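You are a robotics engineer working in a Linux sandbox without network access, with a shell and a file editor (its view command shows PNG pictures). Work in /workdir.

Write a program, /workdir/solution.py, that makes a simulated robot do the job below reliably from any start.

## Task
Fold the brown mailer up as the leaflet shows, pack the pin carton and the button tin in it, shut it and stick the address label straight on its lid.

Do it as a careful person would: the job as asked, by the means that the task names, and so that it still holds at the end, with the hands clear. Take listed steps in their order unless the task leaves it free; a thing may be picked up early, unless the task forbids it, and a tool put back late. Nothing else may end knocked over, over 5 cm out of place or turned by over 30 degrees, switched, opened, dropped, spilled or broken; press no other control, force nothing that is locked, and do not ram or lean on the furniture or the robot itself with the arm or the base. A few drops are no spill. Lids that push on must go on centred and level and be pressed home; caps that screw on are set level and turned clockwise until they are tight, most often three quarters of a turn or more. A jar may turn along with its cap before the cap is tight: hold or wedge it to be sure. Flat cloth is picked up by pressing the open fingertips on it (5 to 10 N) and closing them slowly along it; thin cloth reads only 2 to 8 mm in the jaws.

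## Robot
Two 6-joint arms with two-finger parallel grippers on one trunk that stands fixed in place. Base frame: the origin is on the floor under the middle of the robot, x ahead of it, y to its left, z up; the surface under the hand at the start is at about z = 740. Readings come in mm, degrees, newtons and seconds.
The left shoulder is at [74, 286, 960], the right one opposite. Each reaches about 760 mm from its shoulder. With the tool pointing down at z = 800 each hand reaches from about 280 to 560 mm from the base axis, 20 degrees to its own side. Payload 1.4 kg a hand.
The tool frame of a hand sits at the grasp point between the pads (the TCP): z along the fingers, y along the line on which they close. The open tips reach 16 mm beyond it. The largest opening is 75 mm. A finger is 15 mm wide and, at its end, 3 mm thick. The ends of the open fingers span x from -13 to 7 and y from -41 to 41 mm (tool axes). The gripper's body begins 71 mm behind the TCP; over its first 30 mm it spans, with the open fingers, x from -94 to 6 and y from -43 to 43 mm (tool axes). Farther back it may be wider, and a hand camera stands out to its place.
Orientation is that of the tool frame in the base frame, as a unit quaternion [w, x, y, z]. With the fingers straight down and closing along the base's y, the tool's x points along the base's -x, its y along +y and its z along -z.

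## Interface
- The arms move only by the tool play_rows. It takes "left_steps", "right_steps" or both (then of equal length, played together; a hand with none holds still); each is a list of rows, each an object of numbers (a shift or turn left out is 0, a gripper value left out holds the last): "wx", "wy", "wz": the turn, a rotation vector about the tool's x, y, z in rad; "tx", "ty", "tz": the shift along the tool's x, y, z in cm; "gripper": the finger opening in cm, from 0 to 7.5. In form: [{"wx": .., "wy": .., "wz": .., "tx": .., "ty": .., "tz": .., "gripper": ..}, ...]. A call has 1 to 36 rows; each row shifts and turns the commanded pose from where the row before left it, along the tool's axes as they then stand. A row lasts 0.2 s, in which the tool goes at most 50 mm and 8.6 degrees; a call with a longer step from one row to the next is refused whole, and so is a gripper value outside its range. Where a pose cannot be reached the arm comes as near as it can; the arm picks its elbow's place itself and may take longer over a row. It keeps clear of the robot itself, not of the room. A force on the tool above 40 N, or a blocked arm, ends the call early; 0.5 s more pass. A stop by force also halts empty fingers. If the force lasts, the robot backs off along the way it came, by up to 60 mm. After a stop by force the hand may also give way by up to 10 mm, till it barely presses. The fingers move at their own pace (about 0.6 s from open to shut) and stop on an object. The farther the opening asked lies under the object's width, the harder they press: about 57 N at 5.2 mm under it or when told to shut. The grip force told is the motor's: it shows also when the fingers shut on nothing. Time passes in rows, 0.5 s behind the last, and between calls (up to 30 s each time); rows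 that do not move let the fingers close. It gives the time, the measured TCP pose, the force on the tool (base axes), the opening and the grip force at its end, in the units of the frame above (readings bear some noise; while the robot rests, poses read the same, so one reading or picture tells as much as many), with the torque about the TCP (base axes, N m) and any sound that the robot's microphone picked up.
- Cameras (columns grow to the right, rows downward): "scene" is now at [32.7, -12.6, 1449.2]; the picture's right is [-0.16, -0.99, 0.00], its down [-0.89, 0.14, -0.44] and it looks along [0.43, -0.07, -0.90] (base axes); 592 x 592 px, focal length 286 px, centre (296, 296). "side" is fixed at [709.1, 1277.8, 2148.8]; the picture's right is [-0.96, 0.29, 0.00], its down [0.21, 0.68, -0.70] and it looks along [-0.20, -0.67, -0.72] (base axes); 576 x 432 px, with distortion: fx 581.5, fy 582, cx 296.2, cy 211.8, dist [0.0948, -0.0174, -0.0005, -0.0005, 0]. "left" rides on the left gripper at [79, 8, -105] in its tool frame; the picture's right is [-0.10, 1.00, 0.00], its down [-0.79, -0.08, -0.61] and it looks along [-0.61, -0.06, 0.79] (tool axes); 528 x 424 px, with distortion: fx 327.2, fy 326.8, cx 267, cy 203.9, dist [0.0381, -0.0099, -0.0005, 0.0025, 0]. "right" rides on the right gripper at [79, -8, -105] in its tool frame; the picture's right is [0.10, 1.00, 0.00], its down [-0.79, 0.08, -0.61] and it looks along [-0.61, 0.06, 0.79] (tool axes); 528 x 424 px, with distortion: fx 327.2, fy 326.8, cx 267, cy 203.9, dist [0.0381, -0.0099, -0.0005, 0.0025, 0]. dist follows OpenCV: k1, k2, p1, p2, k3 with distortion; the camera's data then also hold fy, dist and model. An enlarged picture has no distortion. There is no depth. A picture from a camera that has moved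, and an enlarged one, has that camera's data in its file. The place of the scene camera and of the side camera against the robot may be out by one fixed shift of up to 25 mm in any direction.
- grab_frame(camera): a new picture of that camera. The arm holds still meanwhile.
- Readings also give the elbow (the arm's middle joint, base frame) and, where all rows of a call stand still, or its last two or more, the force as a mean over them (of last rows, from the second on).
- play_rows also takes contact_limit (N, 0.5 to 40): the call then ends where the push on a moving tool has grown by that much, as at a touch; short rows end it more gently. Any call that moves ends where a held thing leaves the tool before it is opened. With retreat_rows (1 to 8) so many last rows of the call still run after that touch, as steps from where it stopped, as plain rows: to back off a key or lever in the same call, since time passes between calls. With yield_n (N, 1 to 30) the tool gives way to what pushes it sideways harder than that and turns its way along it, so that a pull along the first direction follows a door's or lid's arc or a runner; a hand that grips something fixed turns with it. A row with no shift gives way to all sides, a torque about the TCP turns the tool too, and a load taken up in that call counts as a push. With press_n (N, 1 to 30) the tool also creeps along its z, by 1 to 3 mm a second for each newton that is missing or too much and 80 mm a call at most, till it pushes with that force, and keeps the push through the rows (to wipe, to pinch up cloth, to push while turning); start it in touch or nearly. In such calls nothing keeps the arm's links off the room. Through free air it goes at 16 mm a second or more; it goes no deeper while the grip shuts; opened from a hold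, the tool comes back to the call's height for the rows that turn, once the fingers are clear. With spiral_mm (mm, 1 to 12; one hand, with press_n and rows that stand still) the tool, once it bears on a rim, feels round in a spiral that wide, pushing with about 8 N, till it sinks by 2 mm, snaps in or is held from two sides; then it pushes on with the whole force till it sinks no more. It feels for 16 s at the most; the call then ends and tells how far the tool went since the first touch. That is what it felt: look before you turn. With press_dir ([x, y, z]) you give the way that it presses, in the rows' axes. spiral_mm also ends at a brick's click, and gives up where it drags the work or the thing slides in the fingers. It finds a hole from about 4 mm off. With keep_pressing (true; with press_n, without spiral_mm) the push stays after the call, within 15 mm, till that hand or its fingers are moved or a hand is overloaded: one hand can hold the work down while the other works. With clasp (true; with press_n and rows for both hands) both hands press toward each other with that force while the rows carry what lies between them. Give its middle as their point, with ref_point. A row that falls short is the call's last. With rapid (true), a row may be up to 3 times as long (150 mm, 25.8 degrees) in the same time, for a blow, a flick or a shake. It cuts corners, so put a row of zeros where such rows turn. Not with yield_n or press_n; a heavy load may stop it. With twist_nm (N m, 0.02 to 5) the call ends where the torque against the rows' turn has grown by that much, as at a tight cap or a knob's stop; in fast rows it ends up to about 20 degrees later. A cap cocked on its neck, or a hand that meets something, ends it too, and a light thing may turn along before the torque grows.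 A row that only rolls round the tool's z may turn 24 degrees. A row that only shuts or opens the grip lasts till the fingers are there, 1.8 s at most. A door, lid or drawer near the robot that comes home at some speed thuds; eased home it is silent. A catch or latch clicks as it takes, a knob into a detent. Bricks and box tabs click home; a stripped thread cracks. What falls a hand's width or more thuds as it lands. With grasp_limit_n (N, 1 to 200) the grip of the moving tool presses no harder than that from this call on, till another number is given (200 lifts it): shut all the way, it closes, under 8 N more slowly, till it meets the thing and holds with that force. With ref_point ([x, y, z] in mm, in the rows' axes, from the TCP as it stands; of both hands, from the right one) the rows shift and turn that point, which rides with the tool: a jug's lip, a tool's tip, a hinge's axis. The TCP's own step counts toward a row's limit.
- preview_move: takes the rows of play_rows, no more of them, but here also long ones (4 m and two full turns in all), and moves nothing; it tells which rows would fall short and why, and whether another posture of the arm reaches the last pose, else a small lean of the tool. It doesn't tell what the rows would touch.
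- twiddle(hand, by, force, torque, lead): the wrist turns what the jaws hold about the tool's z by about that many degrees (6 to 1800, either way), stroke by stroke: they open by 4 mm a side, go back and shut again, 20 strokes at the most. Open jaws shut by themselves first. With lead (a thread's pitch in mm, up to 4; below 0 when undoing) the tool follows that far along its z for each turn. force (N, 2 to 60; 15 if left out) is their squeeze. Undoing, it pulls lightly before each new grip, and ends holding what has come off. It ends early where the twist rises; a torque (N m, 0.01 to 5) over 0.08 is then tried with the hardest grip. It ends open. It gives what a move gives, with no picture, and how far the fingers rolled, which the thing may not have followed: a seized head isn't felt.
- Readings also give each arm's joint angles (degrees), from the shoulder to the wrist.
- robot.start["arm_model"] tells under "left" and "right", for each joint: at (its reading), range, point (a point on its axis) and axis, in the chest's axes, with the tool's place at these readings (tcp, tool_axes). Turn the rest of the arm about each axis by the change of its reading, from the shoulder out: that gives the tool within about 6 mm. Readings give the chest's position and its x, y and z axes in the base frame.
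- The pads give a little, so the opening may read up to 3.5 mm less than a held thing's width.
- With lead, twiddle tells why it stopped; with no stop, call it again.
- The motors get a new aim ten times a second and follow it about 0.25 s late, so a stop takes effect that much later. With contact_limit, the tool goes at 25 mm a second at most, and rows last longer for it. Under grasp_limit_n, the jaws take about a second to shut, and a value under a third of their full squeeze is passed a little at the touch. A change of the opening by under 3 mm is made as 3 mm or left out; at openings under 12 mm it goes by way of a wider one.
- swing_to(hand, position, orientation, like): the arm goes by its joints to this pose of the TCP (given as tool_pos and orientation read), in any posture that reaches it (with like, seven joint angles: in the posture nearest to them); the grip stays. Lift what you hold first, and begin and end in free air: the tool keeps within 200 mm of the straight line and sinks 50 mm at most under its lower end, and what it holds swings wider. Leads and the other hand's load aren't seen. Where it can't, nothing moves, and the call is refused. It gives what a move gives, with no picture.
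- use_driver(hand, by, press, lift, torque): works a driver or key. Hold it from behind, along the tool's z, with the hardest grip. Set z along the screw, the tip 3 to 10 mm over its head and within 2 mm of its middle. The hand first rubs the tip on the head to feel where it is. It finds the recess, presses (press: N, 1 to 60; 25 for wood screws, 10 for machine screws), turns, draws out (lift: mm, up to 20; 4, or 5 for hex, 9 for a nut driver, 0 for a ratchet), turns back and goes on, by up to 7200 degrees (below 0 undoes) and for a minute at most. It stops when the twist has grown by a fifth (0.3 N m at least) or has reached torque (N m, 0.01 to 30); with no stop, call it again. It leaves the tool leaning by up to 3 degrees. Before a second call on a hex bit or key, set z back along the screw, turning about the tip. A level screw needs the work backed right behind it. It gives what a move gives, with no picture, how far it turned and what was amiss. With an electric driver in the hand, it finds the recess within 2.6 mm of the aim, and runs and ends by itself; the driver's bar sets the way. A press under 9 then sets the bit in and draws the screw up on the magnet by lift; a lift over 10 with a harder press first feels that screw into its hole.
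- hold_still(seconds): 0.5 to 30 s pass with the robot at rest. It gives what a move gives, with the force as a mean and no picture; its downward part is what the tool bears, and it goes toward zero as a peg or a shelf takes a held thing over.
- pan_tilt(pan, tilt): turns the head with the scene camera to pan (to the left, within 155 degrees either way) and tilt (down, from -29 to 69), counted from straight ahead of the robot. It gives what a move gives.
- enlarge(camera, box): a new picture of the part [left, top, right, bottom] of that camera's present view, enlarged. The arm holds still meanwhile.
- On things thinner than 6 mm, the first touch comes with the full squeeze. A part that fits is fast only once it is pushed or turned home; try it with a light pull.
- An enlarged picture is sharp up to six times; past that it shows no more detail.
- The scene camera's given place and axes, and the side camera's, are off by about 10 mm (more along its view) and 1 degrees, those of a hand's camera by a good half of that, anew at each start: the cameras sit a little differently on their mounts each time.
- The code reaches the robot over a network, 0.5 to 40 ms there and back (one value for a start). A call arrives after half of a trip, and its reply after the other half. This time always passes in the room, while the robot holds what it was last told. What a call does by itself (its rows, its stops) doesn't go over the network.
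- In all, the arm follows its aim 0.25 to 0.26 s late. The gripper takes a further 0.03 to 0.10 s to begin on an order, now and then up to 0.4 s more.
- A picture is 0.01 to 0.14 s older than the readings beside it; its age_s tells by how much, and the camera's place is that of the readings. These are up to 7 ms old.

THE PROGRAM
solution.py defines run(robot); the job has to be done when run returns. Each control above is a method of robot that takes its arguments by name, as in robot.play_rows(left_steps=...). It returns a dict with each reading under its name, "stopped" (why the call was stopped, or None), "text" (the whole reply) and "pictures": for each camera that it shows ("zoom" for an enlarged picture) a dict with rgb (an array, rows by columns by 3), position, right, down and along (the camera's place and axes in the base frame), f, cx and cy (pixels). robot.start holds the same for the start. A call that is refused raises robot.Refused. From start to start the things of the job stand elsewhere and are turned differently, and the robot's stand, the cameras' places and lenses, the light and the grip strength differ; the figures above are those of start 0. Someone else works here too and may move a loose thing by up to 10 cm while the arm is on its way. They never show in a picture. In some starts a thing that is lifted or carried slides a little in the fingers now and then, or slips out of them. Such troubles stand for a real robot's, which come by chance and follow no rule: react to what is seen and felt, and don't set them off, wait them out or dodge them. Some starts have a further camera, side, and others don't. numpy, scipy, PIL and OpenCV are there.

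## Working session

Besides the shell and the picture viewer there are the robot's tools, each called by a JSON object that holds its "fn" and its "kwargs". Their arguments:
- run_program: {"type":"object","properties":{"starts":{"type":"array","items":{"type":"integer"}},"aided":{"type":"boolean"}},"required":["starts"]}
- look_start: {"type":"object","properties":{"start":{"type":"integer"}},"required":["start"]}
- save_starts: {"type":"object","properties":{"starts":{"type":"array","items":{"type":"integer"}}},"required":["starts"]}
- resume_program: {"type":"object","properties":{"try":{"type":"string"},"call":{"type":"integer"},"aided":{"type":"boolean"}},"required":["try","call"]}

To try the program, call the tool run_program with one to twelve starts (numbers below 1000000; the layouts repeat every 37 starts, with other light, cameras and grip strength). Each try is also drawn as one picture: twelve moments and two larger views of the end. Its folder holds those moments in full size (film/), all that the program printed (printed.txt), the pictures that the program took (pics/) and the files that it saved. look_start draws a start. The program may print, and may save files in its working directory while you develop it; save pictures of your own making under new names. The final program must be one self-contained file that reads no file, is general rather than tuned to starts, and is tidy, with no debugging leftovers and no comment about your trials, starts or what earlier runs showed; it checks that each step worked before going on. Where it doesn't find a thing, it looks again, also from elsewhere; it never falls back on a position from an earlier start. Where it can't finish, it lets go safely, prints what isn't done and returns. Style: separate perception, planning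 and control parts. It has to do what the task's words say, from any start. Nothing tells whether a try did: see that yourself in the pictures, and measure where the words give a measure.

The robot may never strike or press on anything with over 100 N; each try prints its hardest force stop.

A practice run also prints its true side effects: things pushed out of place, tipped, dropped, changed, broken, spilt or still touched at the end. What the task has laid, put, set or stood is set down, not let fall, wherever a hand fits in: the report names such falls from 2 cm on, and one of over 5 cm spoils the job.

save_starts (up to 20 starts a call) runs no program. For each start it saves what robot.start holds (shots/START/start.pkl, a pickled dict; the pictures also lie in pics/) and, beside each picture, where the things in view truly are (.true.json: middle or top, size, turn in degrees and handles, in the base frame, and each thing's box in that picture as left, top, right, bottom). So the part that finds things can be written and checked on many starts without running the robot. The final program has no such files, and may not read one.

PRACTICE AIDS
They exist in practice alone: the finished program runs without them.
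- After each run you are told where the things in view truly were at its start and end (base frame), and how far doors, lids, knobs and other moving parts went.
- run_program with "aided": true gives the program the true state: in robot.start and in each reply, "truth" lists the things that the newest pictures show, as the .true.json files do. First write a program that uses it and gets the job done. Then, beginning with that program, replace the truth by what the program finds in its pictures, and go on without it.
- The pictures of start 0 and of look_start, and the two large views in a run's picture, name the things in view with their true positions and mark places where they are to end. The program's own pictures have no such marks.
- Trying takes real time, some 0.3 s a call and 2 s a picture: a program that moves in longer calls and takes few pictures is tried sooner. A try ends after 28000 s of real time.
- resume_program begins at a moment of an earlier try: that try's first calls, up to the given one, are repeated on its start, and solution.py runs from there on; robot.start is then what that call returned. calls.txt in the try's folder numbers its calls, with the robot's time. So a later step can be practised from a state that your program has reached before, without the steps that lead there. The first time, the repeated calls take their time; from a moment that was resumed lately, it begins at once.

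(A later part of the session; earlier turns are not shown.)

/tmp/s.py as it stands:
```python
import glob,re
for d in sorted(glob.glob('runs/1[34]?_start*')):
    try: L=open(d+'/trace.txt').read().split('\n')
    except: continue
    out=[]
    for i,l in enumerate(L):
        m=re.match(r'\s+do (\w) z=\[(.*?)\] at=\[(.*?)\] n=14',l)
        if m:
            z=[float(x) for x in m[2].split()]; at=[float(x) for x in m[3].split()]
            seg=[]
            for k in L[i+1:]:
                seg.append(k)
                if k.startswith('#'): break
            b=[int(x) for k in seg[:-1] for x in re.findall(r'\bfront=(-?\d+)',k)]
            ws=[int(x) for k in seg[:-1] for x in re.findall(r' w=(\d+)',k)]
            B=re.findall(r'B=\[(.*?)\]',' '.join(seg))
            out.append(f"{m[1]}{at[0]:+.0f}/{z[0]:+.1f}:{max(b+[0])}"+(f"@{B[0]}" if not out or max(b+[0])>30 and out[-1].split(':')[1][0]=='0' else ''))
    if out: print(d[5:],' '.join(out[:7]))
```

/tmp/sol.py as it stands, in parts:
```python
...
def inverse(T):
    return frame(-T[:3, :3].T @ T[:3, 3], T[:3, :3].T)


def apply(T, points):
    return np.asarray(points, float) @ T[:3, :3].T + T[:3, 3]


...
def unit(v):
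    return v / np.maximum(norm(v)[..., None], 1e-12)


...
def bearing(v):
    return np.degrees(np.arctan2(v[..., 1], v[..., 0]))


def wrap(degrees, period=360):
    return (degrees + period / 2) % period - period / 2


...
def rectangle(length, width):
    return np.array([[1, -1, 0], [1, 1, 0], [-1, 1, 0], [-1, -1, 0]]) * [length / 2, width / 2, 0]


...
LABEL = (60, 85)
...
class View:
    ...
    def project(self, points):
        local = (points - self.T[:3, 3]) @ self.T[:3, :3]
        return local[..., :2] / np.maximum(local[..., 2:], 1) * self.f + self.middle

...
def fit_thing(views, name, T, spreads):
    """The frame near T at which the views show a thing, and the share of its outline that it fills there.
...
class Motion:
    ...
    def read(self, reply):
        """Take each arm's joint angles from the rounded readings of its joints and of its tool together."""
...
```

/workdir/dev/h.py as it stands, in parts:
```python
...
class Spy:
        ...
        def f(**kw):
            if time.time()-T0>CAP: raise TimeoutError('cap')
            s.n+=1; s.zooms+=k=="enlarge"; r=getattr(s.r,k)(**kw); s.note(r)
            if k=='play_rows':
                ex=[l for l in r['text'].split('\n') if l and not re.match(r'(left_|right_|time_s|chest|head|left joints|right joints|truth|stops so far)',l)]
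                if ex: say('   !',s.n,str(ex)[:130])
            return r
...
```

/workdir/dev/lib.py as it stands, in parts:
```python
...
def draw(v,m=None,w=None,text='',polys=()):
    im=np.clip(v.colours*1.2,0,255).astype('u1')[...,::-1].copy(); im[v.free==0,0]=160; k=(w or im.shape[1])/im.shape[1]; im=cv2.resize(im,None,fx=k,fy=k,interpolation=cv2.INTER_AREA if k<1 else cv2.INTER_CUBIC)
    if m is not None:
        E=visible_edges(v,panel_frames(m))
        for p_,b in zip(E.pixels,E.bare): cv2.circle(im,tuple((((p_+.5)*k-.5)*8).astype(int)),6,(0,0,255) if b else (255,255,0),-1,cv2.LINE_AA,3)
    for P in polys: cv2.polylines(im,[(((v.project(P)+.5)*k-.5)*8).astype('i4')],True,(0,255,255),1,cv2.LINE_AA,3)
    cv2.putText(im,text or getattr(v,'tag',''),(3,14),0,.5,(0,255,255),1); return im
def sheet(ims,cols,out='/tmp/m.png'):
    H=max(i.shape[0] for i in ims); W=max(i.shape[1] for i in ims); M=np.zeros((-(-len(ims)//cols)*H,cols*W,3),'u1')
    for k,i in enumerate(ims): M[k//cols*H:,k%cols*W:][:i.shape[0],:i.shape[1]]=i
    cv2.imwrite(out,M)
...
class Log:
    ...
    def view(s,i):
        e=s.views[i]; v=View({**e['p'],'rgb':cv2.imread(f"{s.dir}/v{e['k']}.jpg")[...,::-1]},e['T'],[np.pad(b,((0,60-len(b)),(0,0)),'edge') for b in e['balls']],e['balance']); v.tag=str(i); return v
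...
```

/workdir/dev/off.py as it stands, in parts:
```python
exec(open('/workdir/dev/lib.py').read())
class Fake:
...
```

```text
truly, at the start (base frame, mm): brown mailer middle [303.0, 5.0, 741.0], turned 34.0 degrees; pin carton middle [417.0, 452.0, 748.0], turned 88.0 degrees; brown mailer inside top [301.0, 9.0, 743.0], turned 34.0 degrees; button tin middle [336.0, 335.0, 748.0], turned 142.0 degrees; address label middle [376.0, -358.0, 815.0], turned -126.0 degrees; brown mailer left outer wall middle [201.0, -63.0, 741.0], turned to -0.0 degrees (shut 90.0, open 0.0); brown mailer left front ear middle [254.0, -126.0, 741.0], turned to -0.0 degrees (shut 90.0, open 0.0); brown mailer front wall middle [349.0, -63.0, 741.0], turned to 0.0 degrees (shut 90.0, open 0.0); brown mailer left wall top middle [175.0, -81.0, 741.0], turned to -0.0 degrees (shut 90.0, open 0.0); brown mailer left back ear middle [164.0, 10.0, 741.0], turned to 0.0 degrees (shut 90.0, open 0.0); brown mailer left inner wall middle [148.0, -98.0, 741.0], turned to -0.0 degrees (shut 90.0, open 0.0); brown mailer back wall middle [257.0, 75.0, 741.0], turned to -0.0 degrees (shut 90.0, open 0.0); brown mailer right lid wing middle [298.0, 200.0, 741.0], turned to 0.0 degrees (shut 90.0, open 0.0); brown mailer right back ear middle [353.0, 136.0, 741.0], turned to 0.0 degrees (shut 90.0, open 0.0); brown mailer right front ear middle [443.0, 1.0, 741.0], turned to -0.0 degrees (shut 90.0, open 0.0); brown mailer right outer wall middle [405.0, 73.0, 741.0], turned to -0.0 degrees (shut 90.0, open 0.0)
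truly, at the end (base frame, mm): brown mailer middle [428.0, -25.0, 741.0], turned -91.0 degrees; pin carton middle [430.0, 6.0, 751.0], turned -1.0 degrees; brown mailer inside top [432.0, -25.0, 743.0], turned -91.0 degrees; button tin middle [424.0, -59.0, 751.0], turned 179.0 degrees; address label middle [268.0, -407.0, 963.0], turned 165.0 degrees; label feeder middle [409.0, -381.0, 777.0], turned -126.0 degrees; brown mailer right wall top middle [426.0, -115.0, 800.0], turned to 81.8 degrees (shut 90.0, open 0.0); brown mailer right front ear middle [396.0, -114.0, 769.0], turned to 89.5 degrees (shut 90.0, open 0.0); brown mailer right outer wall middle [426.0, -118.0, 771.0], turned to 89.6 degrees (shut 90.0, open 0.0); brown mailer right inner wall middle [427.0, -111.0, 772.0], turned to 97.4 degrees (shut 90.0, open 0.0); brown mailer right lid wing middle [427.0, -102.0, 777.0], turned to 103.0 degrees (shut 90.0, open 0.0)
truly, parts that move: brown mailer left outer wall turns from 90 (shut) to 0 (open) degrees: -0 at the start, -0.4 to 90.4 on the way, 89.6 at the end; brown mailer left front ear turns from 90 (shut) to 0 (open) degrees: -0 at the start, -10.2 to 142.8 on the way, 89.5 at the end; brown mailer front wall turns from 90 (shut) to 0 (open) degrees: 0 at the start, 0 to 141.3 on the way, 89.2 at the end; brown mailer left wall top turns from 90 (shut) to 0 (open) degrees: -0 at the start, -0.3 to 98.6 on the way, 82 at the end; brown mailer left back ear turns from 90 (shut) to 0 (open) degrees: 0 at the start, -47.9 to 143.5 on the way, 89.5 at the end; brown mailer left inner wall turns from 90 (shut) to 0 (open) degrees: -0 at the start, -0 to 111.4 on the way, 97.2 at the end; brown mailer back wall turns from 90 (shut) to 0 (open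) degrees: -0 at the start, -0 to 153.4 on the way, 91.2 at the end; brown mailer right lid wing turns from 90 (shut) to 0 (open) degrees: 0 at the start, 0 to 172 on the way, 103 at the end
NO SIDE
TROUBLE 801 the left camera cannot be brought to look closely
TROUBLE 837 the label is not to be seen
Stopped: the label is not to be seen. Not done: sticking the label on, seeing that the lid stays shut.
END front=89 back=91 lid=91 tuck=88 oR=90 tR=82 iR=97 beR=90 feR=90 wR=103 oL=90 tL=82 iL=97 beL=90 feL=90 wL=102  label [ 385. -153.  222.] -104 carton [-31.   1.  10.] 90 on tin [34. -3. 10.] -90
real 2863 cpu 240

start 56: the program ran to its end; ended at 2185 s after 895 calls; force stops 0; side effects: none; picture: runs/152_start56/film.png
truly, at the start (base frame, mm): brown mailer middle [477.0, 18.0, 741.0], turned 25.0 degrees; pin carton middle [464.0, 425.0, 748.0], turned -135.0 degrees; brown mailer inside top [476.0, 22.0, 743.0], turned 25.0 degrees; button tin middle [345.0, 390.0, 748.0], turned -103.0 degrees; address label middle [347.0, -266.0, 815.0], turned -119.0 degrees; brown mailer left inner wall middle [308.0, -60.0, 741.0], turned to 0.0 degrees (shut 90.0, open 0.0); brown mailer left wall top middle [337.0, -47.0, 741.0], turned to 0.0 degrees (shut 90.0, open 0.0); brown mailer left outer wall middle [366.0, -33.0, 741.0], turned to -0.0 degrees (shut 90.0, open 0.0); brown mailer left back ear middle [340.0, 44.0, 741.0], turned to 0.0 degrees (shut 90.0, open 0.0); brown mailer tuck flap middle [376.0, 238.0, 741.0], turned to -0.0 degrees (shut 90.0, open 0.0); brown mailer left front ear middle [408.0, -104.0, 741.0], turned to -0.0 degrees (shut 90.0, open 0.0); brown mailer left lid wing middle [315.0, 125.0, 741.0], turned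 to 0.0 degrees (shut 90.0, open 0.0); brown mailer lid middle [409.0, 167.0, 741.0], turned to -0.0 degrees (shut 90.0, open 0.0); brown mailer back wall middle [443.0, 93.0, 741.0], turned to -0.0 degrees (shut 90.0, open 0.0); brown mailer right lid wing middle [502.0, 211.0, 741.0], turned to 0.0 degrees (shut 90.0, open 0.0); brown mailer front wall middle [512.0, -57.0, 741.0], turned to 0.0 degrees (shut 90.0, open 0.0)
truly, at the end (base frame, mm): brown mailer middle [452.0, -18.0, 741.0], turned -93.0 degrees; pin carton middle [457.0, 12.0, 751.0], turned 176.0 degrees; brown mailer inside top [456.0, -18.0, 743.0], turned -93.0 degrees; button tin middle [448.0, -52.0, 751.0], turned 176.0 degrees; address label middle [453.0, -43.0, 799.0], turned -95.0 degrees; label feeder middle [382.0, -286.0, 777.0], turned -119.0 degrees; brown mailer right wall top middle [447.0, -108.0, 800.0], turned to 80.8 degrees (shut 90.0, open 0.0); brown mailer right front ear middle [416.0, -106.0, 769.0], turned to 89.5 degrees (shut 90.0, open 0.0); brown mailer right outer wall middle [447.0, -111.0, 771.0], turned to 89.6 degrees (shut 90.0, open 0.0); brown mailer right inner wall middle [447.0, -104.0, 772.0], turned to 98.4 degrees (shut 90.0, open 0.0)
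truly, parts that move: brown mailer left inner wall turns from 90 (shut) to 0 (open) degrees: 0 at the start, 0 to 109 on the way, 96.5 at the end; brown mailer left wall top turns from 90 (shut) to 0 (open) degrees: 0 at the start, 0 to 99 on the way, 82.8 at the end; brown mailer left outer wall turns from 90 (shut) to 0 (open) degrees: -0 at the start, -0.4 to 90.4 on the way, 89.6 at the end; brown mailer left back ear turns from 90 (shut) to 0 (open) degrees: 0 at the start, -65.5 to 151.5 on the way, 89.5 at the end; brown mailer tuck flap turns from 90 (shut) to 0 (open) degrees: -0 at the start, -0 to 116 on the way, 88 at the end; brown mailer left front ear turns from 90 (shut) to 0 (open) degrees: -0 at the start, -10.3 to 144 on the way, 89.5 at the end; brown mailer left lid wing turns from 90 (shut) to 0 (open) degrees: 0 at the start, 0 to 172 on the way, 102.1 at the end; brown mailer lid turns from 90 (shut) to 0 (open) degrees: -0 at the start, -4.9 to 91.5 on the way, 91.5 at the end
END front=89 back=91 lid=92 tuck=88 oR=90 tR=81 iR=98 beR=90 feR=90 wR=102 oL=90 tL=83 iL=96 beL=90 feL=90 wL=102  label [25.  2. 58.] -2 carton [-30.   3.  10.] -91 on tin [34. -2. 10.] -91
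real 2898 cpu 221

start 57: the program ran to its end; ended at 2049 s after 825 calls; force stops 0; side effects: none; picture: runs/152_start57/film.png
truly, at the start (base frame, mm): brown mailer middle [414.0, 108.0, 741.0], turned -159.0 degrees; pin carton middle [608.0, 319.0, 748.0], turned -65.0 degrees; brown mailer inside top [415.0, 104.0, 743.0], turned -159.0 degrees; button tin middle [398.0, 484.0, 748.0], turned 80.0 degrees; address label middle [401.0, -271.0, 815.0], turned -72.0 degrees; brown mailer right back ear middle [337.0, -9.0, 741.0], turned to 0.0 degrees (shut 90.0, open 0.0); brown mailer right inner wall middle [240.0, 41.0, 741.0], turned to -0.0 degrees (shut 90.0, open 0.0); brown mailer right wall top middle [269.0, 52.0, 741.0], turned to -0.0 degrees (shut 90.0, open 0.0); brown mailer right lid wing middle [377.0, -83.0, 741.0], turned to 0.0 degrees (shut 90.0, open 0.0); brown mailer right outer wall middle [299.0, 64.0, 741.0], turned to -0.0 degrees (shut 90.0, open 0.0); brown mailer right front ear middle [278.0, 143.0, 741.0], turned to -0.0 degrees (shut 90.0, open 0.0); brown mailer front wall middle [384.0, 185.0, 741.0], turned to 0.0 degrees (shut 90.0, open 0.0); brown mailer back wall middle [444.0, 30.0, 741.0], turned to -0.0 degrees (shut 90.0, open 0.0); brown mailer lid middle [473.0, -46.0, 741.0], turned to -0.0 degrees (shut 90.0, open 0.0); brown mailer tuck flap middle [501.0, -118.0, 741.0], turned to -0.0 degrees (shut 90.0, open 0.0); label feeder middle [439.0, -258.0, 777.0], turned -72.0 degrees
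truly, at the end (base frame, mm): brown mailer middle [389.0, -17.0, 741.0], turned -90.0 degrees; pin carton middle [390.0, 15.0, 751.0], turned -1.0 degrees; brown mailer inside top [393.0, -17.0, 743.0], turned -90.0 degrees; button tin middle [389.0, -52.0, 751.0], turned -1.0 degrees; address label middle [393.0, -40.0, 799.0], turned -90.0 degrees; label feeder middle [439.0, -258.0, 777.0], turned -72.0 degrees; brown mailer right wall top middle [388.0, -107.0, 800.0], turned to 81.7 degrees (shut 90.0, open 0.0); brown mailer right front ear middle [358.0, -107.0, 769.0], turned to 89.5 degrees (shut 90.0, open 0.0); brown mailer right outer wall middle [388.0, -111.0, 771.0], turned to 89.6 degrees (shut 90.0, open 0.0); brown mailer right inner wall middle [388.0, -103.0, 772.0], turned to 97.6 degrees (shut 90.0, open 0.0); brown mailer right lid wing middle [389.0, -95.0, 776.0], turned to 102.0 degrees (shut 90.0, open 0.0); brown mailer right back ear middle [418.0, -107.0, 769.0], turned to 89.5 degrees (shut 90.0, open 0.0); brown mailer left wall top middle [389.0, 73.0, 800.0], turned to 84.0 degrees (shut 90.0, open 0.0)
truly, parts that move: brown mailer right back ear turns from 90 (shut) to 0 (open) degrees: 0 at the start, -47.2 to 145.1 on the way, 89.5 at the end; brown mailer right inner wall turns from 90 (shut) to 0 (open) degrees: -0 at the start, -0 to 110.6 on the way, 97.6 at the end; brown mailer right wall top turns from 90 (shut) to 0 (open) degrees: -0 at the start, -0 to 99 on the way, 81.7 at the end; brown mailer right lid wing turns from 90 (shut) to 0 (open) degrees: 0 at the start, 0 to 172 on the way, 102 at the end; brown mailer right outer wall turns from 90 (shut) to 0 (open) degrees: -0 at the start, -1.3 to 90.4 on the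 way, 89.6 at the end; brown mailer right front ear turns from 90 (shut) to 0 (open) degrees: -0 at the start, -9 to 142.1 on the way, 89.5 at the end; brown mailer front wall turns from 90 (shut) to 0 (open) degrees: 0 at the start, 0 to 140.7 on the way, 89.4 at the end; brown mailer back wall turns from 90 (shut) to 0 (open) degrees: -0 at the start, -0 to 153.4 on the way, 91 at the end
END front=89 back=91 lid=92 tuck=88 oR=90 tR=82 iR=98 beR=90 feR=90 wR=102 oL=90 tL=84 iL=95 beL=90 feL=90 wL=102  label [23.  4. 58.] 0 carton [-32.   1.  10.] 89 on tin [35.  0. 10.] 89
real 2644 cpu 205

start 58: the program ran to its end; ended at 2230 s after 884 calls; force stops 2, the hardest at 45 N; side effects: none; picture: runs/152_start58/film.png
truly, at the start (base frame, mm): brown mailer middle [498.0, 199.0, 741.0], turned 162.0 degrees; pin carton middle [581.0, 404.0, 748.0], turned -127.0 degrees; brown mailer inside top [497.0, 195.0, 743.0], turned 162.0 degrees; button tin middle [404.0, 391.0, 748.0], turned -38.0 degrees; address label middle [611.0, -226.0, 815.0], turned -78.0 degrees; brown mailer right lid wing middle [349.0, 74.0, 741.0], turned to 0.0 degrees (shut 90.0, open 0.0); brown mailer tuck flap middle [423.0, -31.0, 741.0], turned to -0.0 degrees (shut 90.0, open 0.0); brown mailer lid middle [447.0, 43.0, 741.0], turned to -0.0 degrees (shut 90.0, open 0.0); brown mailer right back ear middle [365.0, 157.0, 741.0], turned to 0.0 degrees (shut 90.0, open 0.0); brown mailer back wall middle [472.0, 120.0, 741.0], turned to -0.0 degrees (shut 90.0, open 0.0); brown mailer left lid wing middle [545.0, 10.0, 741.0], turned to 0.0 degrees (shut 90.0, open 0.0); brown mailer right wall top middle [351.0, 247.0, 741.0], turned to -0.0 degrees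 (shut 90.0, open 0.0); brown mailer right outer wall middle [382.0, 237.0, 741.0], turned to -0.0 degrees (shut 90.0, open 0.0); brown mailer right inner wall middle [321.0, 257.0, 741.0], turned to -0.0 degrees (shut 90.0, open 0.0); brown mailer left back ear middle [581.0, 86.0, 741.0], turned to 0.0 degrees (shut 90.0, open 0.0); brown mailer right front ear middle [415.0, 312.0, 741.0], turned to -0.0 degrees (shut 90.0, open 0.0)
truly, at the end (base frame, mm): brown mailer middle [414.0, -6.0, 741.0], turned -96.0 degrees; pin carton middle [418.0, 25.0, 751.0], turned 174.0 degrees; brown mailer inside top [418.0, -7.0, 743.0], turned -96.0 degrees; button tin middle [412.0, -37.0, 751.0], turned -6.0 degrees; address label middle [418.0, -29.0, 799.0], turned -97.0 degrees; brown mailer right wall top middle [405.0, -96.0, 800.0], turned to 82.1 degrees (shut 90.0, open 0.0); brown mailer right front ear middle [374.0, -93.0, 769.0], turned to 89.5 degrees (shut 90.0, open 0.0); brown mailer right outer wall middle [404.0, -99.0, 771.0], turned to 89.6 degrees (shut 90.0, open 0.0); brown mailer left wall top middle [423.0, 83.0, 800.0], turned to 81.8 degrees (shut 90.0, open 0.0); brown mailer right inner wall middle [405.0, -92.0, 772.0], turned to 97.1 degrees (shut 90.0, open 0.0); brown mailer left front ear middle [392.0, 86.0, 769.0], turned to 89.5 degrees (shut 90.0, open 0.0); brown mailer right lid wing middle [407.0, -84.0, 776.0], turned to 102.0 degrees (shut 90.0, open 0.0)
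truly, parts that move: brown mailer right lid wing turns from 90 (shut) to 0 (open) degrees: 0 at the start, -1.8 to 172 on the way, 102 at the end; brown mailer tuck flap turns from 90 (shut) to 0 (open) degrees: -0 at the start, -0 to 116 on the way, 88.1 at the end; brown mailer lid turns from 90 (shut) to 0 (open) degrees: -0 at the start, -4.8 to 91.5 on the way, 91.4 at the end; brown mailer right back ear turns from 90 (shut) to 0 (open) degrees: 0 at the start, -63.7 to 147.1 on the way, 89.5 at the end; brown mailer back wall turns from 90 (shut) to 0 (open) degrees: -0 at the start, -0 to 158.1 on the way, 91.1 at the end; brown mailer left lid wing turns from 90 (shut) to 0 (open) degrees: 0 at the start, -1 to 172 on the way, 102 at the end; brown mailer right wall top turns from 90 (shut) to 0 (open) degrees: -0 at the start, -0.3 to 98.2 on the way, 82.1 at the end; brown mailer right outer wall turns from 90 (shut) to 0 (open) degrees: -0 at the start, -0 to 90.4 on the way, 89.6 at the end
NO SIDE
TROUBLE 572 the button tin cannot be set down
END front=89 back=91 lid=91 tuck=88 oR=90 tR=82 iR=97 beR=90 feR=90 wR=102 oL=90 tL=82 iL=97 beL=90 feL=90 wL=102  label [22.  6. 58.] -1 carton [-31.   1.  10.] -90 on tin [31.  1. 10.] 90
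real 2883 cpu 217

start 60: the program ran to its end; ended at 2104 s after 851 calls; force stops 0; side effects: none; picture: runs/152_start60/film.png
truly, at the start (base frame, mm): brown mailer middle [521.0, 30.0, 741.0], turned 148.0 degrees; pin carton middle [558.0, 315.0, 748.0], turned 125.0 degrees; brown mailer inside top [519.0, 26.0, 743.0], turned 148.0 degrees; button tin middle [685.0, 337.0, 748.0], turned 10.0 degrees; address label middle [529.0, -298.0, 815.0], turned -112.0 degrees; brown mailer right inner wall middle [362.0, 127.0, 741.0], turned to 0.0 degrees (shut 90.0, open 0.0); brown mailer right wall top middle [389.0, 111.0, 741.0], turned to 0.0 degrees (shut 90.0, open 0.0); brown mailer right front ear middle [467.0, 159.0, 741.0], turned to -0.0 degrees (shut 90.0, open 0.0); brown mailer right outer wall middle [417.0, 94.0, 741.0], turned to -0.0 degrees (shut 90.0, open 0.0); brown mailer right lid wing middle [347.0, -57.0, 741.0], turned to 0.0 degrees (shut 90.0, open 0.0); brown mailer right back ear middle [381.0, 20.0, 741.0], turned to 0.0 degrees (shut 90.0, open 0.0); brown mailer tuck flap middle [394.0, -177.0, 741.0], turned to -0.0 degrees (shut 90.0, open 0.0); brown mailer lid middle [435.0, -110.0, 741.0], turned to -0.0 degrees (shut 90.0, open 0.0); brown mailer front wall middle [564.0, 100.0, 741.0], turned to 0.0 degrees (shut 90.0, open 0.0); brown mailer back wall middle [478.0, -41.0, 741.0], turned to -0.0 degrees (shut 90.0, open 0.0); brown mailer left lid wing middle [523.0, -165.0, 741.0], turned to 0.0 degrees (shut 90.0, open 0.0)
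truly, at the end (base frame, mm): brown mailer middle [430.0, 1.0, 741.0], turned -89.0 degrees; pin carton middle [431.0, 33.0, 751.0], turned -179.0 degrees; brown mailer inside top [434.0, 2.0, 743.0], turned -89.0 degrees; button tin middle [428.0, -35.0, 751.0], turned 0.0 degrees; address label middle [432.0, -22.0, 799.0], turned -90.0 degrees; label feeder middle [567.0, -313.0, 777.0], turned -112.0 degrees; brown mailer left wall top middle [428.0, 92.0, 800.0], turned to 83.0 degrees (shut 90.0, open 0.0); brown mailer right wall top middle [431.0, -89.0, 800.0], turned to 81.6 degrees (shut 90.0, open 0.0); brown mailer left front ear middle [398.0, 91.0, 769.0], turned to 89.5 degrees (shut 90.0, open 0.0)
truly, parts that move: brown mailer right inner wall turns from 90 (shut) to 0 (open) degrees: 0 at the start, 0 to 105.1 on the way, 97.6 at the end; brown mailer right wall top turns from 90 (shut) to 0 (open) degrees: 0 at the start, -0.3 to 98.2 on the way, 81.6 at the end; brown mailer right front ear turns from 90 (shut) to 0 (open) degrees: -0 at the start, -25.5 to 141.1 on the way, 89.5 at the end; brown mailer right outer wall turns from 90 (shut) to 0 (open) degrees: -0 at the start, -2.4 to 90.4 on the way, 89.6 at the end; brown mailer right lid wing turns from 90 (shut) to 0 (open) degrees: 0 at the start, 0 to 172 on the way, 102.2 at the end; brown mailer right back ear turns from 90 (shut) to 0 (open) degrees: 0 at the start, -57 to 148.1 on the way, 89.5 at the end; brown mailer tuck flap turns from 90 (shut) to 0 (open) degrees: -0 at the start, -0 to 116 on the way, 88 at the end; brown mailer lid turns from 90 (shut) to 0 (open) degrees: -0 at the start, -4.3 to 91.5 on the way, 91.5 at the end
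END front=89 back=91 lid=92 tuck=88 oR=90 tR=82 iR=98 beR=90 feR=90 wR=102 oL=90 tL=83 iL=96 beL=90 feL=90 wL=102  label [23.  2. 58.] -1 carton [-32.   2.  10.] -90 on tin [36. -3. 10.] 89
real 2778 cpu 208

start 61: the program ran to its end; ended at 2030 s after 822 calls; force stops 0; side effects: none; picture: runs/152_start61/film.png
truly, at the start (base frame, mm): brown mailer middle [448.0, 11.0, 741.0], turned 145.0 degrees; pin carton middle [471.0, 251.0, 748.0], turned 12.0 degrees; brown mailer inside top [446.0, 7.0, 743.0], turned 145.0 degrees; button tin middle [342.0, 237.0, 748.0], turned -178.0 degrees; address label middle [369.0, -484.0, 815.0], turned -51.0 degrees; brown mailer right wall top middle [321.0, 99.0, 741.0], turned to 0.0 degrees (shut 90.0, open 0.0); brown mailer right inner wall middle [295.0, 117.0, 741.0], turned to 0.0 degrees (shut 90.0, open 0.0); brown mailer right outer wall middle [347.0, 80.0, 741.0], turned to -0.0 degrees (shut 90.0, open 0.0); brown mailer left lid wing middle [439.0, -184.0, 741.0], turned to 0.0 degrees (shut 90.0, open 0.0); brown mailer lid middle [355.0, -125.0, 741.0], turned to -0.0 degrees (shut 90.0, open 0.0); brown mailer tuck flap middle [310.0, -189.0, 741.0], turned to -0.0 degrees (shut 90.0, open 0.0); brown mailer right back ear middle [308.0, 8.0, 741.0], turned to 0.0 degrees (shut 90.0, open 0.0); brown mailer right front ear middle [401.0, 142.0, 741.0], turned to -0.0 degrees (shut 90.0, open 0.0); brown mailer back wall middle [401.0, -58.0, 741.0], turned to -0.0 degrees (shut 90.0, open 0.0); brown mailer left back ear middle [495.0, -121.0, 741.0], turned to 0.0 degrees (shut 90.0, open 0.0); brown mailer right lid wing middle [269.0, -66.0, 741.0], turned to 0.0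 degrees (shut 90.0, open 0.0)
truly, at the end (base frame, mm): brown mailer middle [428.0, -18.0, 741.0], turned -85.0 degrees; pin carton middle [426.0, 14.0, 751.0], turned 5.0 degrees; brown mailer inside top [432.0, -18.0, 743.0], turned -85.0 degrees; button tin middle [429.0, -52.0, 751.0], turned -174.0 degrees; address label middle [437.0, -38.0, 799.0], turned -86.0 degrees; label feeder middle [401.0, -459.0, 777.0], turned -51.0 degrees; brown mailer right wall top middle [436.0, -108.0, 799.0], turned to 92.2 degrees (shut 90.0, open 0.0); brown mailer right front ear middle [406.0, -111.0, 769.0], turned to 89.5 degrees (shut 90.0, open 0.0); brown mailer right outer wall middle [437.0, -111.0, 771.0], turned to 89.5 degrees (shut 90.0, open 0.0); brown mailer right inner wall middle [436.0, -104.0, 771.0], turned to 87.1 degrees (shut 90.0, open 0.0)
truly, parts that move: brown mailer right wall top turns from 90 (shut) to 0 (open) degrees: 0 at the start, 0 to 98.8 on the way, 92.2 at the end; brown mailer right inner wall turns from 90 (shut) to 0 (open) degrees: 0 at the start, 0 to 108.1 on the way, 87.1 at the end; brown mailer right outer wall turns from 90 (shut) to 0 (open) degrees: -0 at the start, -0.5 to 90.4 on the way, 89.5 at the end; brown mailer left lid wing turns from 90 (shut) to 0 (open) degrees: 0 at the start, -0.2 to 172 on the way, 102 at the end; brown mailer lid turns from 90 (shut) to 0 (open) degrees: -0 at the start, -2.9 to 91.5 on the way, 91.5 at the end; brown mailer tuck flap turns from 90 (shut) to 0 (open) degrees: -0 at the start, -0 to 116 on the way, 88 at the end; brown mailer right back ear turns from 90 (shut) to 0 (open) degrees: 0 at the start, -51.9 to 142.5 on the way, 89.5 at the end; brown mailer right front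 ear turns from 90 (shut) to 0 (open) degrees: -0 at the start, -9.6 to 143.5 on the way, 89.5 at the end
END front=89 back=91 lid=92 tuck=88 oR=90 tR=92 iR=87 beR=90 feR=90 wR=102 oL=90 tL=82 iL=97 beL=90 feL=90 wL=102  label [21.  7. 58.] -1 carton [-32.   1.  10.] 90 on tin [34. -2. 10.] -89
real 2682 cpu 186
```

```bash
cd /workdir && for s in 119 87 81 51 52 56 57 58 60 61; do echo "== $s"; awk '/address label err/{n++} n>=2' runs/152_start$s/trace.txt | grep -E "fit label|TROUBLE" | tail -n +2 | tr -s ' ' | cut -c1-110; done; sed -i 's/n=14/n=18/; s/\\bfront=/\\bback=/; s/1\[34\]?_start/152_start/' /tmp/s.py; python3 /tmp/s.py | cut -c1-110
```

```text
== 119
 fit label 319 d [-136. 133.9 4.6] [ 0. -0. -6.1] q=0.03 err [-273.6 483.9 -5.1] -27.7 tilt 0
 fit label 323 d [2.5 2.2 0. ] [ 0. 0. -3.3] q=0.99 err [ 1.8 -3.7 0. ] -4.2 tilt 0
 fit label 328 d [-135.7 130.9 3.8] [-0. -0. -6.4] q=0.03 err [-274.5 481.2 -6.1] -28.0 tilt 0
 fit label 332 d [2.6 2.5 0. ] [ 0. 0. -3.9] q=0.99 err [ 1.8 -3.5 0. ] -4.9 tilt 0
 fit label 337 d [-141.1 122.4 7.4] [ 0. -0. 6.6] q=0.03 err [-282.4 475. -2.9] -15.0 tilt 0
 fit label 341 d [0.8 2.3 0. ] [ 0. 0. -0.5] q=0.99 err [-0. -3.3 0. ] -1.5 tilt 0
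 fit label 346 d [ -1.9 242.3 3. ] [ 0. 0. 29.6] q=0.79 err [-109. 535.4 -0.4] 7.9 tilt 0
 fit label 350 d [2. 3.6 0. ] [ 0. 0. -2.9] q=0.99 err [ 1. -2.4 0. ] -3.9 tilt 0
 fit label 353 d [-8.6 -5.9 -0.5] [-3.2 -1.5 -0.5] q=0.95 err [-2.9 -0.8 9.3] -2.9 tilt 50
 fit label 356 d [-9.5 -6.6 0.4] [-3.3 -1.5 -1. ] q=0.95 err [-3.7 -1.1 10.9] -3.5 tilt 49
 fit label 359 d [-9.9 -5.6 -0.1] [-2.8 -1.3 0.3] q=0.95 err [-3.5 -1.4 9.7] -3.0 tilt 49
TROUBLE the label does not lie straight on the lid
 fit label 370 d [3.8 7.8 1.1] [-0. -0. 1.3] q=0.99 err [ 0.1 -0.4 0.2] -0.8 tilt 3
 fit label 380 d [3.7 7.7 1.2] [0. 0. 1.1] q=0.99 err [ 0.2 -0.6 0.3] -1.0 tilt 3
== 87
 fit label 284 d [ 1.3 -5. -1. ] [-4.7 -0.1 1.1] q=0.97 err [-0.1 -1.2 3.8] -0.8 tilt 43
 fit label 289 d [4.6 1.3 2.3] [-0. 0. 0.9] q=0.98 err [-0.1 -0.2 -0. ] -0.5 tilt 3
 fit label 297 d [5.2 1.1 2.6] [-0. 0. 1.3] q=0.99 err [-0.2 -0.1 1.2] -0.0 tilt 3
== 81
 fit label 293 d [-2.6 -9.1 -2. ] [-0. 0.4 5.2] q=0.92 err [-1.9 -5.6 9.1] 5.4 tilt 42
 fit label 296 d [-1.8 -7.1 -2.1] [-1.5 0.5 1.3] q=0.94 err [-1.6 -4.7 7.6] 2.7 tilt 42
 fit label 299 d [-1.9 -8.3 -3.3] [-0.5 0.2 2.6] q=0.94 err [-0.5 -6.1 7.2] 3.0 tilt 42
 fit label 306 d [5.9 6.5 1.4] [-0. -0. -2.5] q=0.97 err [ 0.1 -0.7 -0.6] 0.4 tilt 3
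 fit label 316 d [6.1 6.9 1.1] [-0. -0. -2.] q=0.98 err [ 0.4 -0.3 -0. ] 0.8 tilt 3
== 51
 fit label 312 d [-0.2 -4.3 0.3] [-2.5 0.1 5.2] q=0.96 err [-0.2 -3. 4.5] 3.2 tilt 43
 fit label 315 d [ 1.1 -1.7 -0.6] [-1.8 -0.2 5.9] q=0.97 err [ 0.1 -1.8 2.5] 4.8 tilt 42
 fit label 318 d [-0.2 -2.8 0.4] [-3.9 -0. 2.7] q=0.96 err [-1. -2.4 4.4] 1.5 tilt 43
 fit label 321 d [-0.8 -3.2 -0.3] [-3.1 -0.2 4. ] q=0.96 err [ 0.5 -2.1 3.2] 2.5 tilt 43
 fit label 328 d [2.2 1. 1. ] [-0. -0. -2.4] q=0.98 err [-0.2 -0.9 -0.5] 0.1 tilt 3
 fit label 338 d [2. 1.7 0.9] [ 0. -0. -2.] q=0.98 err [-0.8 -0.8 -0.4] 0.5 tilt 3
== 52
 fit label 298 d [-2.3 -3.1 -1.4] [-5.7 0.2 1. ] q=0.97 err [-0.8 -0.1 4.9] -0.6 tilt 36
 fit label 305 d [3.8 2.7 0.9] [-0. -0. -0.] q=0.98 err [-0.8 0.1 -0.8] 0.4 tilt 3
 fit label 315 d [4.1 2.7 0.9] [-0. 0. -0.4] q=0.99 err [ 0.5 -0.2 0.3] 0.3 tilt 3
== 56
 fit label 292 d [-1.5 -2.8 -1. ] [-2.7 0.2 6.7] q=0.99 err [-2.5 0.5 3.3] 3.1 tilt 42
 fit label 295 d [-3.5 -4.9 1.1] [-4.2 -0. 4.2] q=0.98 err [-5.6 0.1 5.6] 2.0 tilt 43
 fit label 302 d [4.6 1.5 1.4] [-0. -0. -1.1] q=0.98 err [ 0.7 -0.3 -0.9] 0.7 tilt 3
 fit label 312 d [4.5 1.3 2. ] [ 0. -0. -1.3] q=0.98 err [-0.1 -0.8 0.7] 0.5 tilt 3
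== 57
 fit label 270 d [-3.5 -2.5 -0.1] [-4.5 0.5 -1.1] q=0.97 err [-1.5 -0.1 5.3] -0.1 tilt 43
 fit label 273 d [-3.4 -2.8 -0.1] [-4.5 0.2 -1.2] q=0.97 err [-1.9 0.3 5.1] -0.2 tilt 43
 fit label 280 d [3.2 4. 1. ] [0. 0. 1.3] q=0.99 err [1.1 0.2 0.3] 0.6 tilt 3
 fit label 290 d [3.2 2.9 1.1] [ 0. -0. 1.1] q=0.99 err [ 0.2 -1.5 0.3] 0.6 tilt 3
== 58
 fit label 263 d [-0.4 -2.3 -2.7] [-3.2 0.3 0.3] q=0.93 err [ 1.9 -1.1 3.6] 2.0 tilt 48
 fit label 268 d [1.9 5.2 2.1] [-0. 0. -1.6] q=0.96 err [ 0.4 0.2 -1. ] 0.2 tilt 3
 fit label 276 d [1.3 5.6 2.5] [-0. -0. -2.4] q=0.97 err [-0.3 -0.8 0.6] -0.9 tilt 3
== 60
 fit label 275 d [ 0.6 -5.6 -2.8] [-2.3 0.4 1.5] q=0.96 err [-0.5 -3.7 3.7] 1.8 tilt 35
 fit label 282 d [2.8 0.6 2.4] [-0. 0. -0.7] q=0.99 err [-0.8 -1.6 1. ] 0.1 tilt 3
 fit label 292 d [ 3. -0.2 1.9] [-0. -0. -1.9] q=0.98 err [-0.8 -2.7 0.5] -1.2 tilt 3
== 61
 fit label 266 d [-4. -1.8 -1.2] [-4.5 0.2 -0.9] q=0.97 err [-1.8 -2. 5.4] -0.2 tilt 42
 fit label 273 d [0.5 6.9 1.2] [-0. -0. -1.3] q=0.99 err [-0.9 -0.6 0.5] -0.4 tilt 2
 fit label 283 d [1. 6.7 1.5] [-0. 0. -0.9] q=0.99 err [-0.6 -0.4 0.8] -0.0 tilt 2
152_start119 l-102/+0.0:69@352 -43 -66 l-141/+0.7:154 r+193/-0.9:0 r+193/-0.9:0
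152_start51 l-102/+0.0:22@388 -50 -83 r+115/+0.0:72 l-156/+0.9:151
152_start52 r+102/+0.0:69@387 79 -99 r+140/-0.7:158 r+183/-0.8:0
152_start54 r+102/+0.0:69@418 40 -104 r+156/-0.9:146 r+189/-0.8:0
152_start55 r-103/-0.3:70@352 -20 -105 r+140/-0.7:153 r+192/-0.9:0
152_start56 l-102/+0.0:69@409 8 -55 l-140/+0.7:159
152_start57 r+102/+0.0:70@352 44 -110 r+141/-0.7:153 r+193/-0.9:0
152_start58 r+102/+0.0:0@410 47 -112 r+102/+0.0:70@403 51 -114 l-156/+0.9:158 l-180/+0.9:0
152_start60 r+102/+0.0:68@468 43 -132 l-157/+0.9:156 r+193/-0.9:0
152_start61 r+102/+0.0:2@431 -18 -123 r+103/+0.0:30 r+112/+0.0:74 r+141/-0.7:155
152_start81 r+102/+0.0:0@461 92 -131 r+102/+0.0:2 r+103/+0.0:70 r+143/-0.7:159 r+183/-0.8:0
152_start87 l+102/+0.0:68@316 135 -73 l+3/+0.6:50 l+121/-0.4:149 r-2/+0.4:0 r+183/-0.8:91@466 151 -123
```

```bash
cd /workdir && grep -vE '^[0-9]+ t=' runs/152_start51/trace.txt | grep -B26 -A6 TROUBLE | tr -s ' ' | cut -c1-100; echo; grep -vE '^[0-9]+ t=' runs/152_start58/trace.txt | grep -B8 -A8 TROUBLE | tr -s ' ' | cut -c1-150
```

```text
 fit button tin 49 d [0.3 0.1 0. ] [ 0. 0. -0.] q=0.83 err [-0.9 0.6 0.5] 0.3 tilt 0
 button tin err [-0.9 0.6] 0.3 at [497. 201. 748.]
#98 t=200 
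 slide to [410. -40. 290.]
 ! 108 ['stopped in row 13 (left hand): the force on the tool passed its limit at 43 N (the readings
#130 t=281 [ 489. -78. -180.] [0.32, 0.96, 0.97]
 slide to [410. -40. 290.]
#161 t=358 [ 387. -32. -134.] [0.14, 0.95, 0.95]
 slide to [410. -40. 290.]
#179 t=407 [388. -50. -83.] 
 do l z=[ 0. -0. -1.] at=[-102. 84. 74.] n=18 
#199 t=462 [393. -53. -85.] back=22 
 do r z=[ 0. -0. -1.] at=[115. 79. 74.] n=18 
 ! 213 ['stopped in row 2 (right hand): the held thing left the tool; the commanded pose is now the 
#222 t=524 [394. -50. -84.] back=29 
 do l z=[ 0.3 0. -0.9] at=[-64. -83. 76.] n=14 
#243 t=581 front=19 
 do l z=[ 0.2 0. -1. ] at=[-61. -81. 75.] n=14 
#264 t=636 [397. -50. -84.] front=29 
 do l z=[ 0.3 0. -0.9] at=[-34. -79. 76.] n=14 
#283 t=680 front=53 
 do l z=[ 0.4 -0. -0.9] at=[-61. -74. 92.] n=9 
#301 t=721 [389. -49. -85.] front=79 
 slide to [430. -60. 300.]
 do l z=[ 0.4 0.2 -0.9] at=[ 20. -76. 114.] n=11 
#316 t=758 [407. -64. -71.] front=76 rear=31 TILT 
TROUBLE there is no room on the table for folding the back wall
#322 t=767 TILT 
 do l z=[ 0.1 0. -1. ] at=[-171. 12. 92.] n=3 
#333 t=788 
 slide to [430. -60. 300.]
 do l z=[ 0.4 0.2 -0.9] at=[ 20. -83. 112.] n=10 
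#348 t=823 

 ! 542 ['stopped in row 10 (right hand): the held thing left the tool; the commanded pose is now the measured one']
 ! 548 ['heard: click, click']
#560 t=1462 oR=90 tR=82 iR=97 beR=90 feR=90 
 fit button tin 187 d [0.2 0.1 0. ] [ 0. 0. -0.1] q=0.82 err [-1.1 0.3 0.5] -0.3 tilt 0
 button tin err [-1.1 0.3] -0.3 at [400. 392. 748.]
 do l z=[ 0.3 0.4 -0.9] at=[-359. 2. 80.] n=5 
 fit button tin 188 d [ 2.1 -1.6 0. ] [ 0. 0. -0.3] q=0.81 err [ 1. -1.3 0.5] -0.7 tilt 0
 ! 572 ['heard: thud', 'stopped in row 12 (left hand): the held thing left the tool; the commanded pose is now the measured one']
TROUBLE the button tin cannot be set down
 fit button tin 192 d [-0.4 -0.1 0. ] [0. 0. 0.2] q=0.82 err [ 0.3 -1.7 0.5] 0.1 tilt 0
 button tin err [ 0.3 -1.7] 0.1 at [396. 211. 748.]
 do l z=[ 0.5 0.2 -0.9] at=[-179. 7. 80.] n=5 
 fit button tin 193 d [ 2.7 -0.3 0. ] [ 0. 0. -0.1] q=0.83 err [ 3.1 -2. 0.5] 0.1 tilt 0
 fit button tin 196 d [ 1.9 0.1 -2.5] [ 0. -0.7 -0. ] q=0.83 err [ 0.7 -0.1 3.1] 0.1 tilt 0
 fit button tin 197 d [-0. -0. 0.] [ 0. 0. -0.7] q=0.82 err [-0.3 -1.3 0.3] -1.2 tilt 0
 button tin err [-0.3 -1.3] -1.2 at [380. 7. 751.]
 fit pin carton 198 d [-1.4 0.8 0. ] [0. 0. 0.3] q=0.87 err [-1. -2. 0.5] 0.3 tilt 0
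```

```bash
cd /workdir && cat > /tmp/f.py <<'E'
exec(open('dev/lib.py').read())
ims=[]
for s in (81,51,56,119,87,52,57,58,60,61):
    L=Log(f'152_start{s}'); f=[f for f in L.fits if f['name']=='label' and f['s'][0]==6][0]
    v=L.view(f['views'][0]); v.T=f['Ts'][0]
    R,q=fit_thing([v],'label',f['T'],f['s']); w=unit(apply(inverse(f['T']),v.T[:3,3]))
    P=apply(R,rectangle(*LABEL)); im=draw(v,polys=[P]); cv2.polylines(im,[(v.project(apply(f['T'],rectangle(*LABEL)))*8).astype('i4')],True,(0,0,255),1,cv2.LINE_AA,3); p=v.project(P); c=p.mean(0); r=np.ptp(p,axis=0).max()*.65
    M=np.array([[150/r,0,150-c[0]*150/r],[0,150/r,150-c[1]*150/r]]); im=cv2.warpAffine(im,M,(300,300)); cv2.putText(im,f'{s} {w}',(3,14),0,.5,(0,255,255),1); ims.append(im)
    print(s,round(wrap(bearing(f['T'][:3,0])-bearing(f['true'][:3,0]),180),1),round(r))
sheet(ims,5)
E
python3 /tmp/f.py | tr '\n' ';'; echo; grep -A12 "fit label 323" runs/152_start119/trace.txt | tr -s ' ' | cut -c1-220;  grep -A10 "fit label 341" runs/152_start119/trace.txt | tr -s ' ' | cut -c1-220
```

```text
81 1.4 121;51 -0.8 113;56 -2.0 114;119 -3.7 132;87 -1.7 112;52 -1.4 129;57 1.1 118;58 2.0 108;60 0.6 133;61 0.6 116;
 fit label 323 d [2.5 2.2 0. ] [ 0. 0. -3.3] q=0.99 err [ 1.8 -3.7 0. ] -4.2 tilt 0
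 address label err [-0.7 -5.8] -1.0 at [ 230. -342. 815.]
 do r z=[-0.8 0.4 -0.4] at=[ 390. -269. 98.] n=8 
 ! 898 ["right hand out of reach, approached as far as the arm can: row 22 (row 22: the arm would meet the robot's body; short by 7.0 mm 
898 t=2214 r tip=[365 -265 92] e=[-8 1 -0] F=[-3 -1 3] w=30 B=[437 -21 -88],0 
899 t=2216 r tip=[351 -261 104] e=[-1 1 4] F=[2 1 -2] w=30 B=[437 -21 -88],0 
900 t=2219 r tip=[373 -264 94] e=[-0 2 2] F=[-1 1 1] w=30 B=[437 -21 -88],0 
 ! 901 ["right hand out of reach, approached as far as the arm can: row 4 (row 4: the arm would meet the robot's body; short by 5.0 mm an
901 t=2220 r tip=[360 -256 87] e=[9 -0 6] F=[5 1 -1] w=29 B=[437 -21 -88],0 
902 t=2222 r tip=[360 -253 87] e=[0 2 0] F=[5 3 -1] w=45 B=[437 -21 -88],0 
 ! 903 ["right hand out of reach, approached as far as the arm can: row 4 (row 4: the arm would meet the robot's body; short by 9.0 mm an
903 t=2223 r tip=[361 -253 88] e=[1 2 -58] F=[0 2 -2] w=46 B=[437 -21 -88],0 
904 t=2224 B=[437 -21 -88],0 
 fit label 341 d [0.8 2.3 0. ] [ 0. 0. -0.5] q=0.99 err [-0. -3.3 0. ] -1.5 tilt 0
 address label err [-0.9 -5.6] -1.0 at [ 230. -342. 815.]
 do r z=[-0.8 0.4 -0.4] at=[ 390. -269. 98.] n=8 
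 ! 937 ["right hand out of reach, approached as far as the arm can: row 21 (row 21: the arm would meet the robot's body; short by 7.0 mm 
937 t=2281 r tip=[362 -263 94] e=[-11 2 2] F=[-2 -1 1] w=30 B=[437 -21 -88],0 
938 t=2283 r tip=[346 -261 106] e=[-2 0 3] F=[2 0 -3] w=30 B=[437 -21 -88],0 
939 t=2286 r tip=[372 -264 94] e=[-1 2 2] F=[-2 2 2] w=30 B=[437 -21 -88],0 
 ! 940 ["right hand out of reach, approached as far as the arm can: row 4 (row 4: the arm would meet the robot's body; short by 4.0 mm an
940 t=2287 r tip=[359 -255 85] e=[8 0 4] F=[5 2 -1] w=30 B=[437 -21 -88],0 
941 t=2289 r tip=[358 -252 86] e=[-1 3 0] F=[6 1 -1] w=46 B=[437 -21 -88],0 
 ! 942 ["right hand out of reach, approached as far as the arm can: row 4 (row 4: the arm would meet the robot's body; short by 4.0 mm an
```

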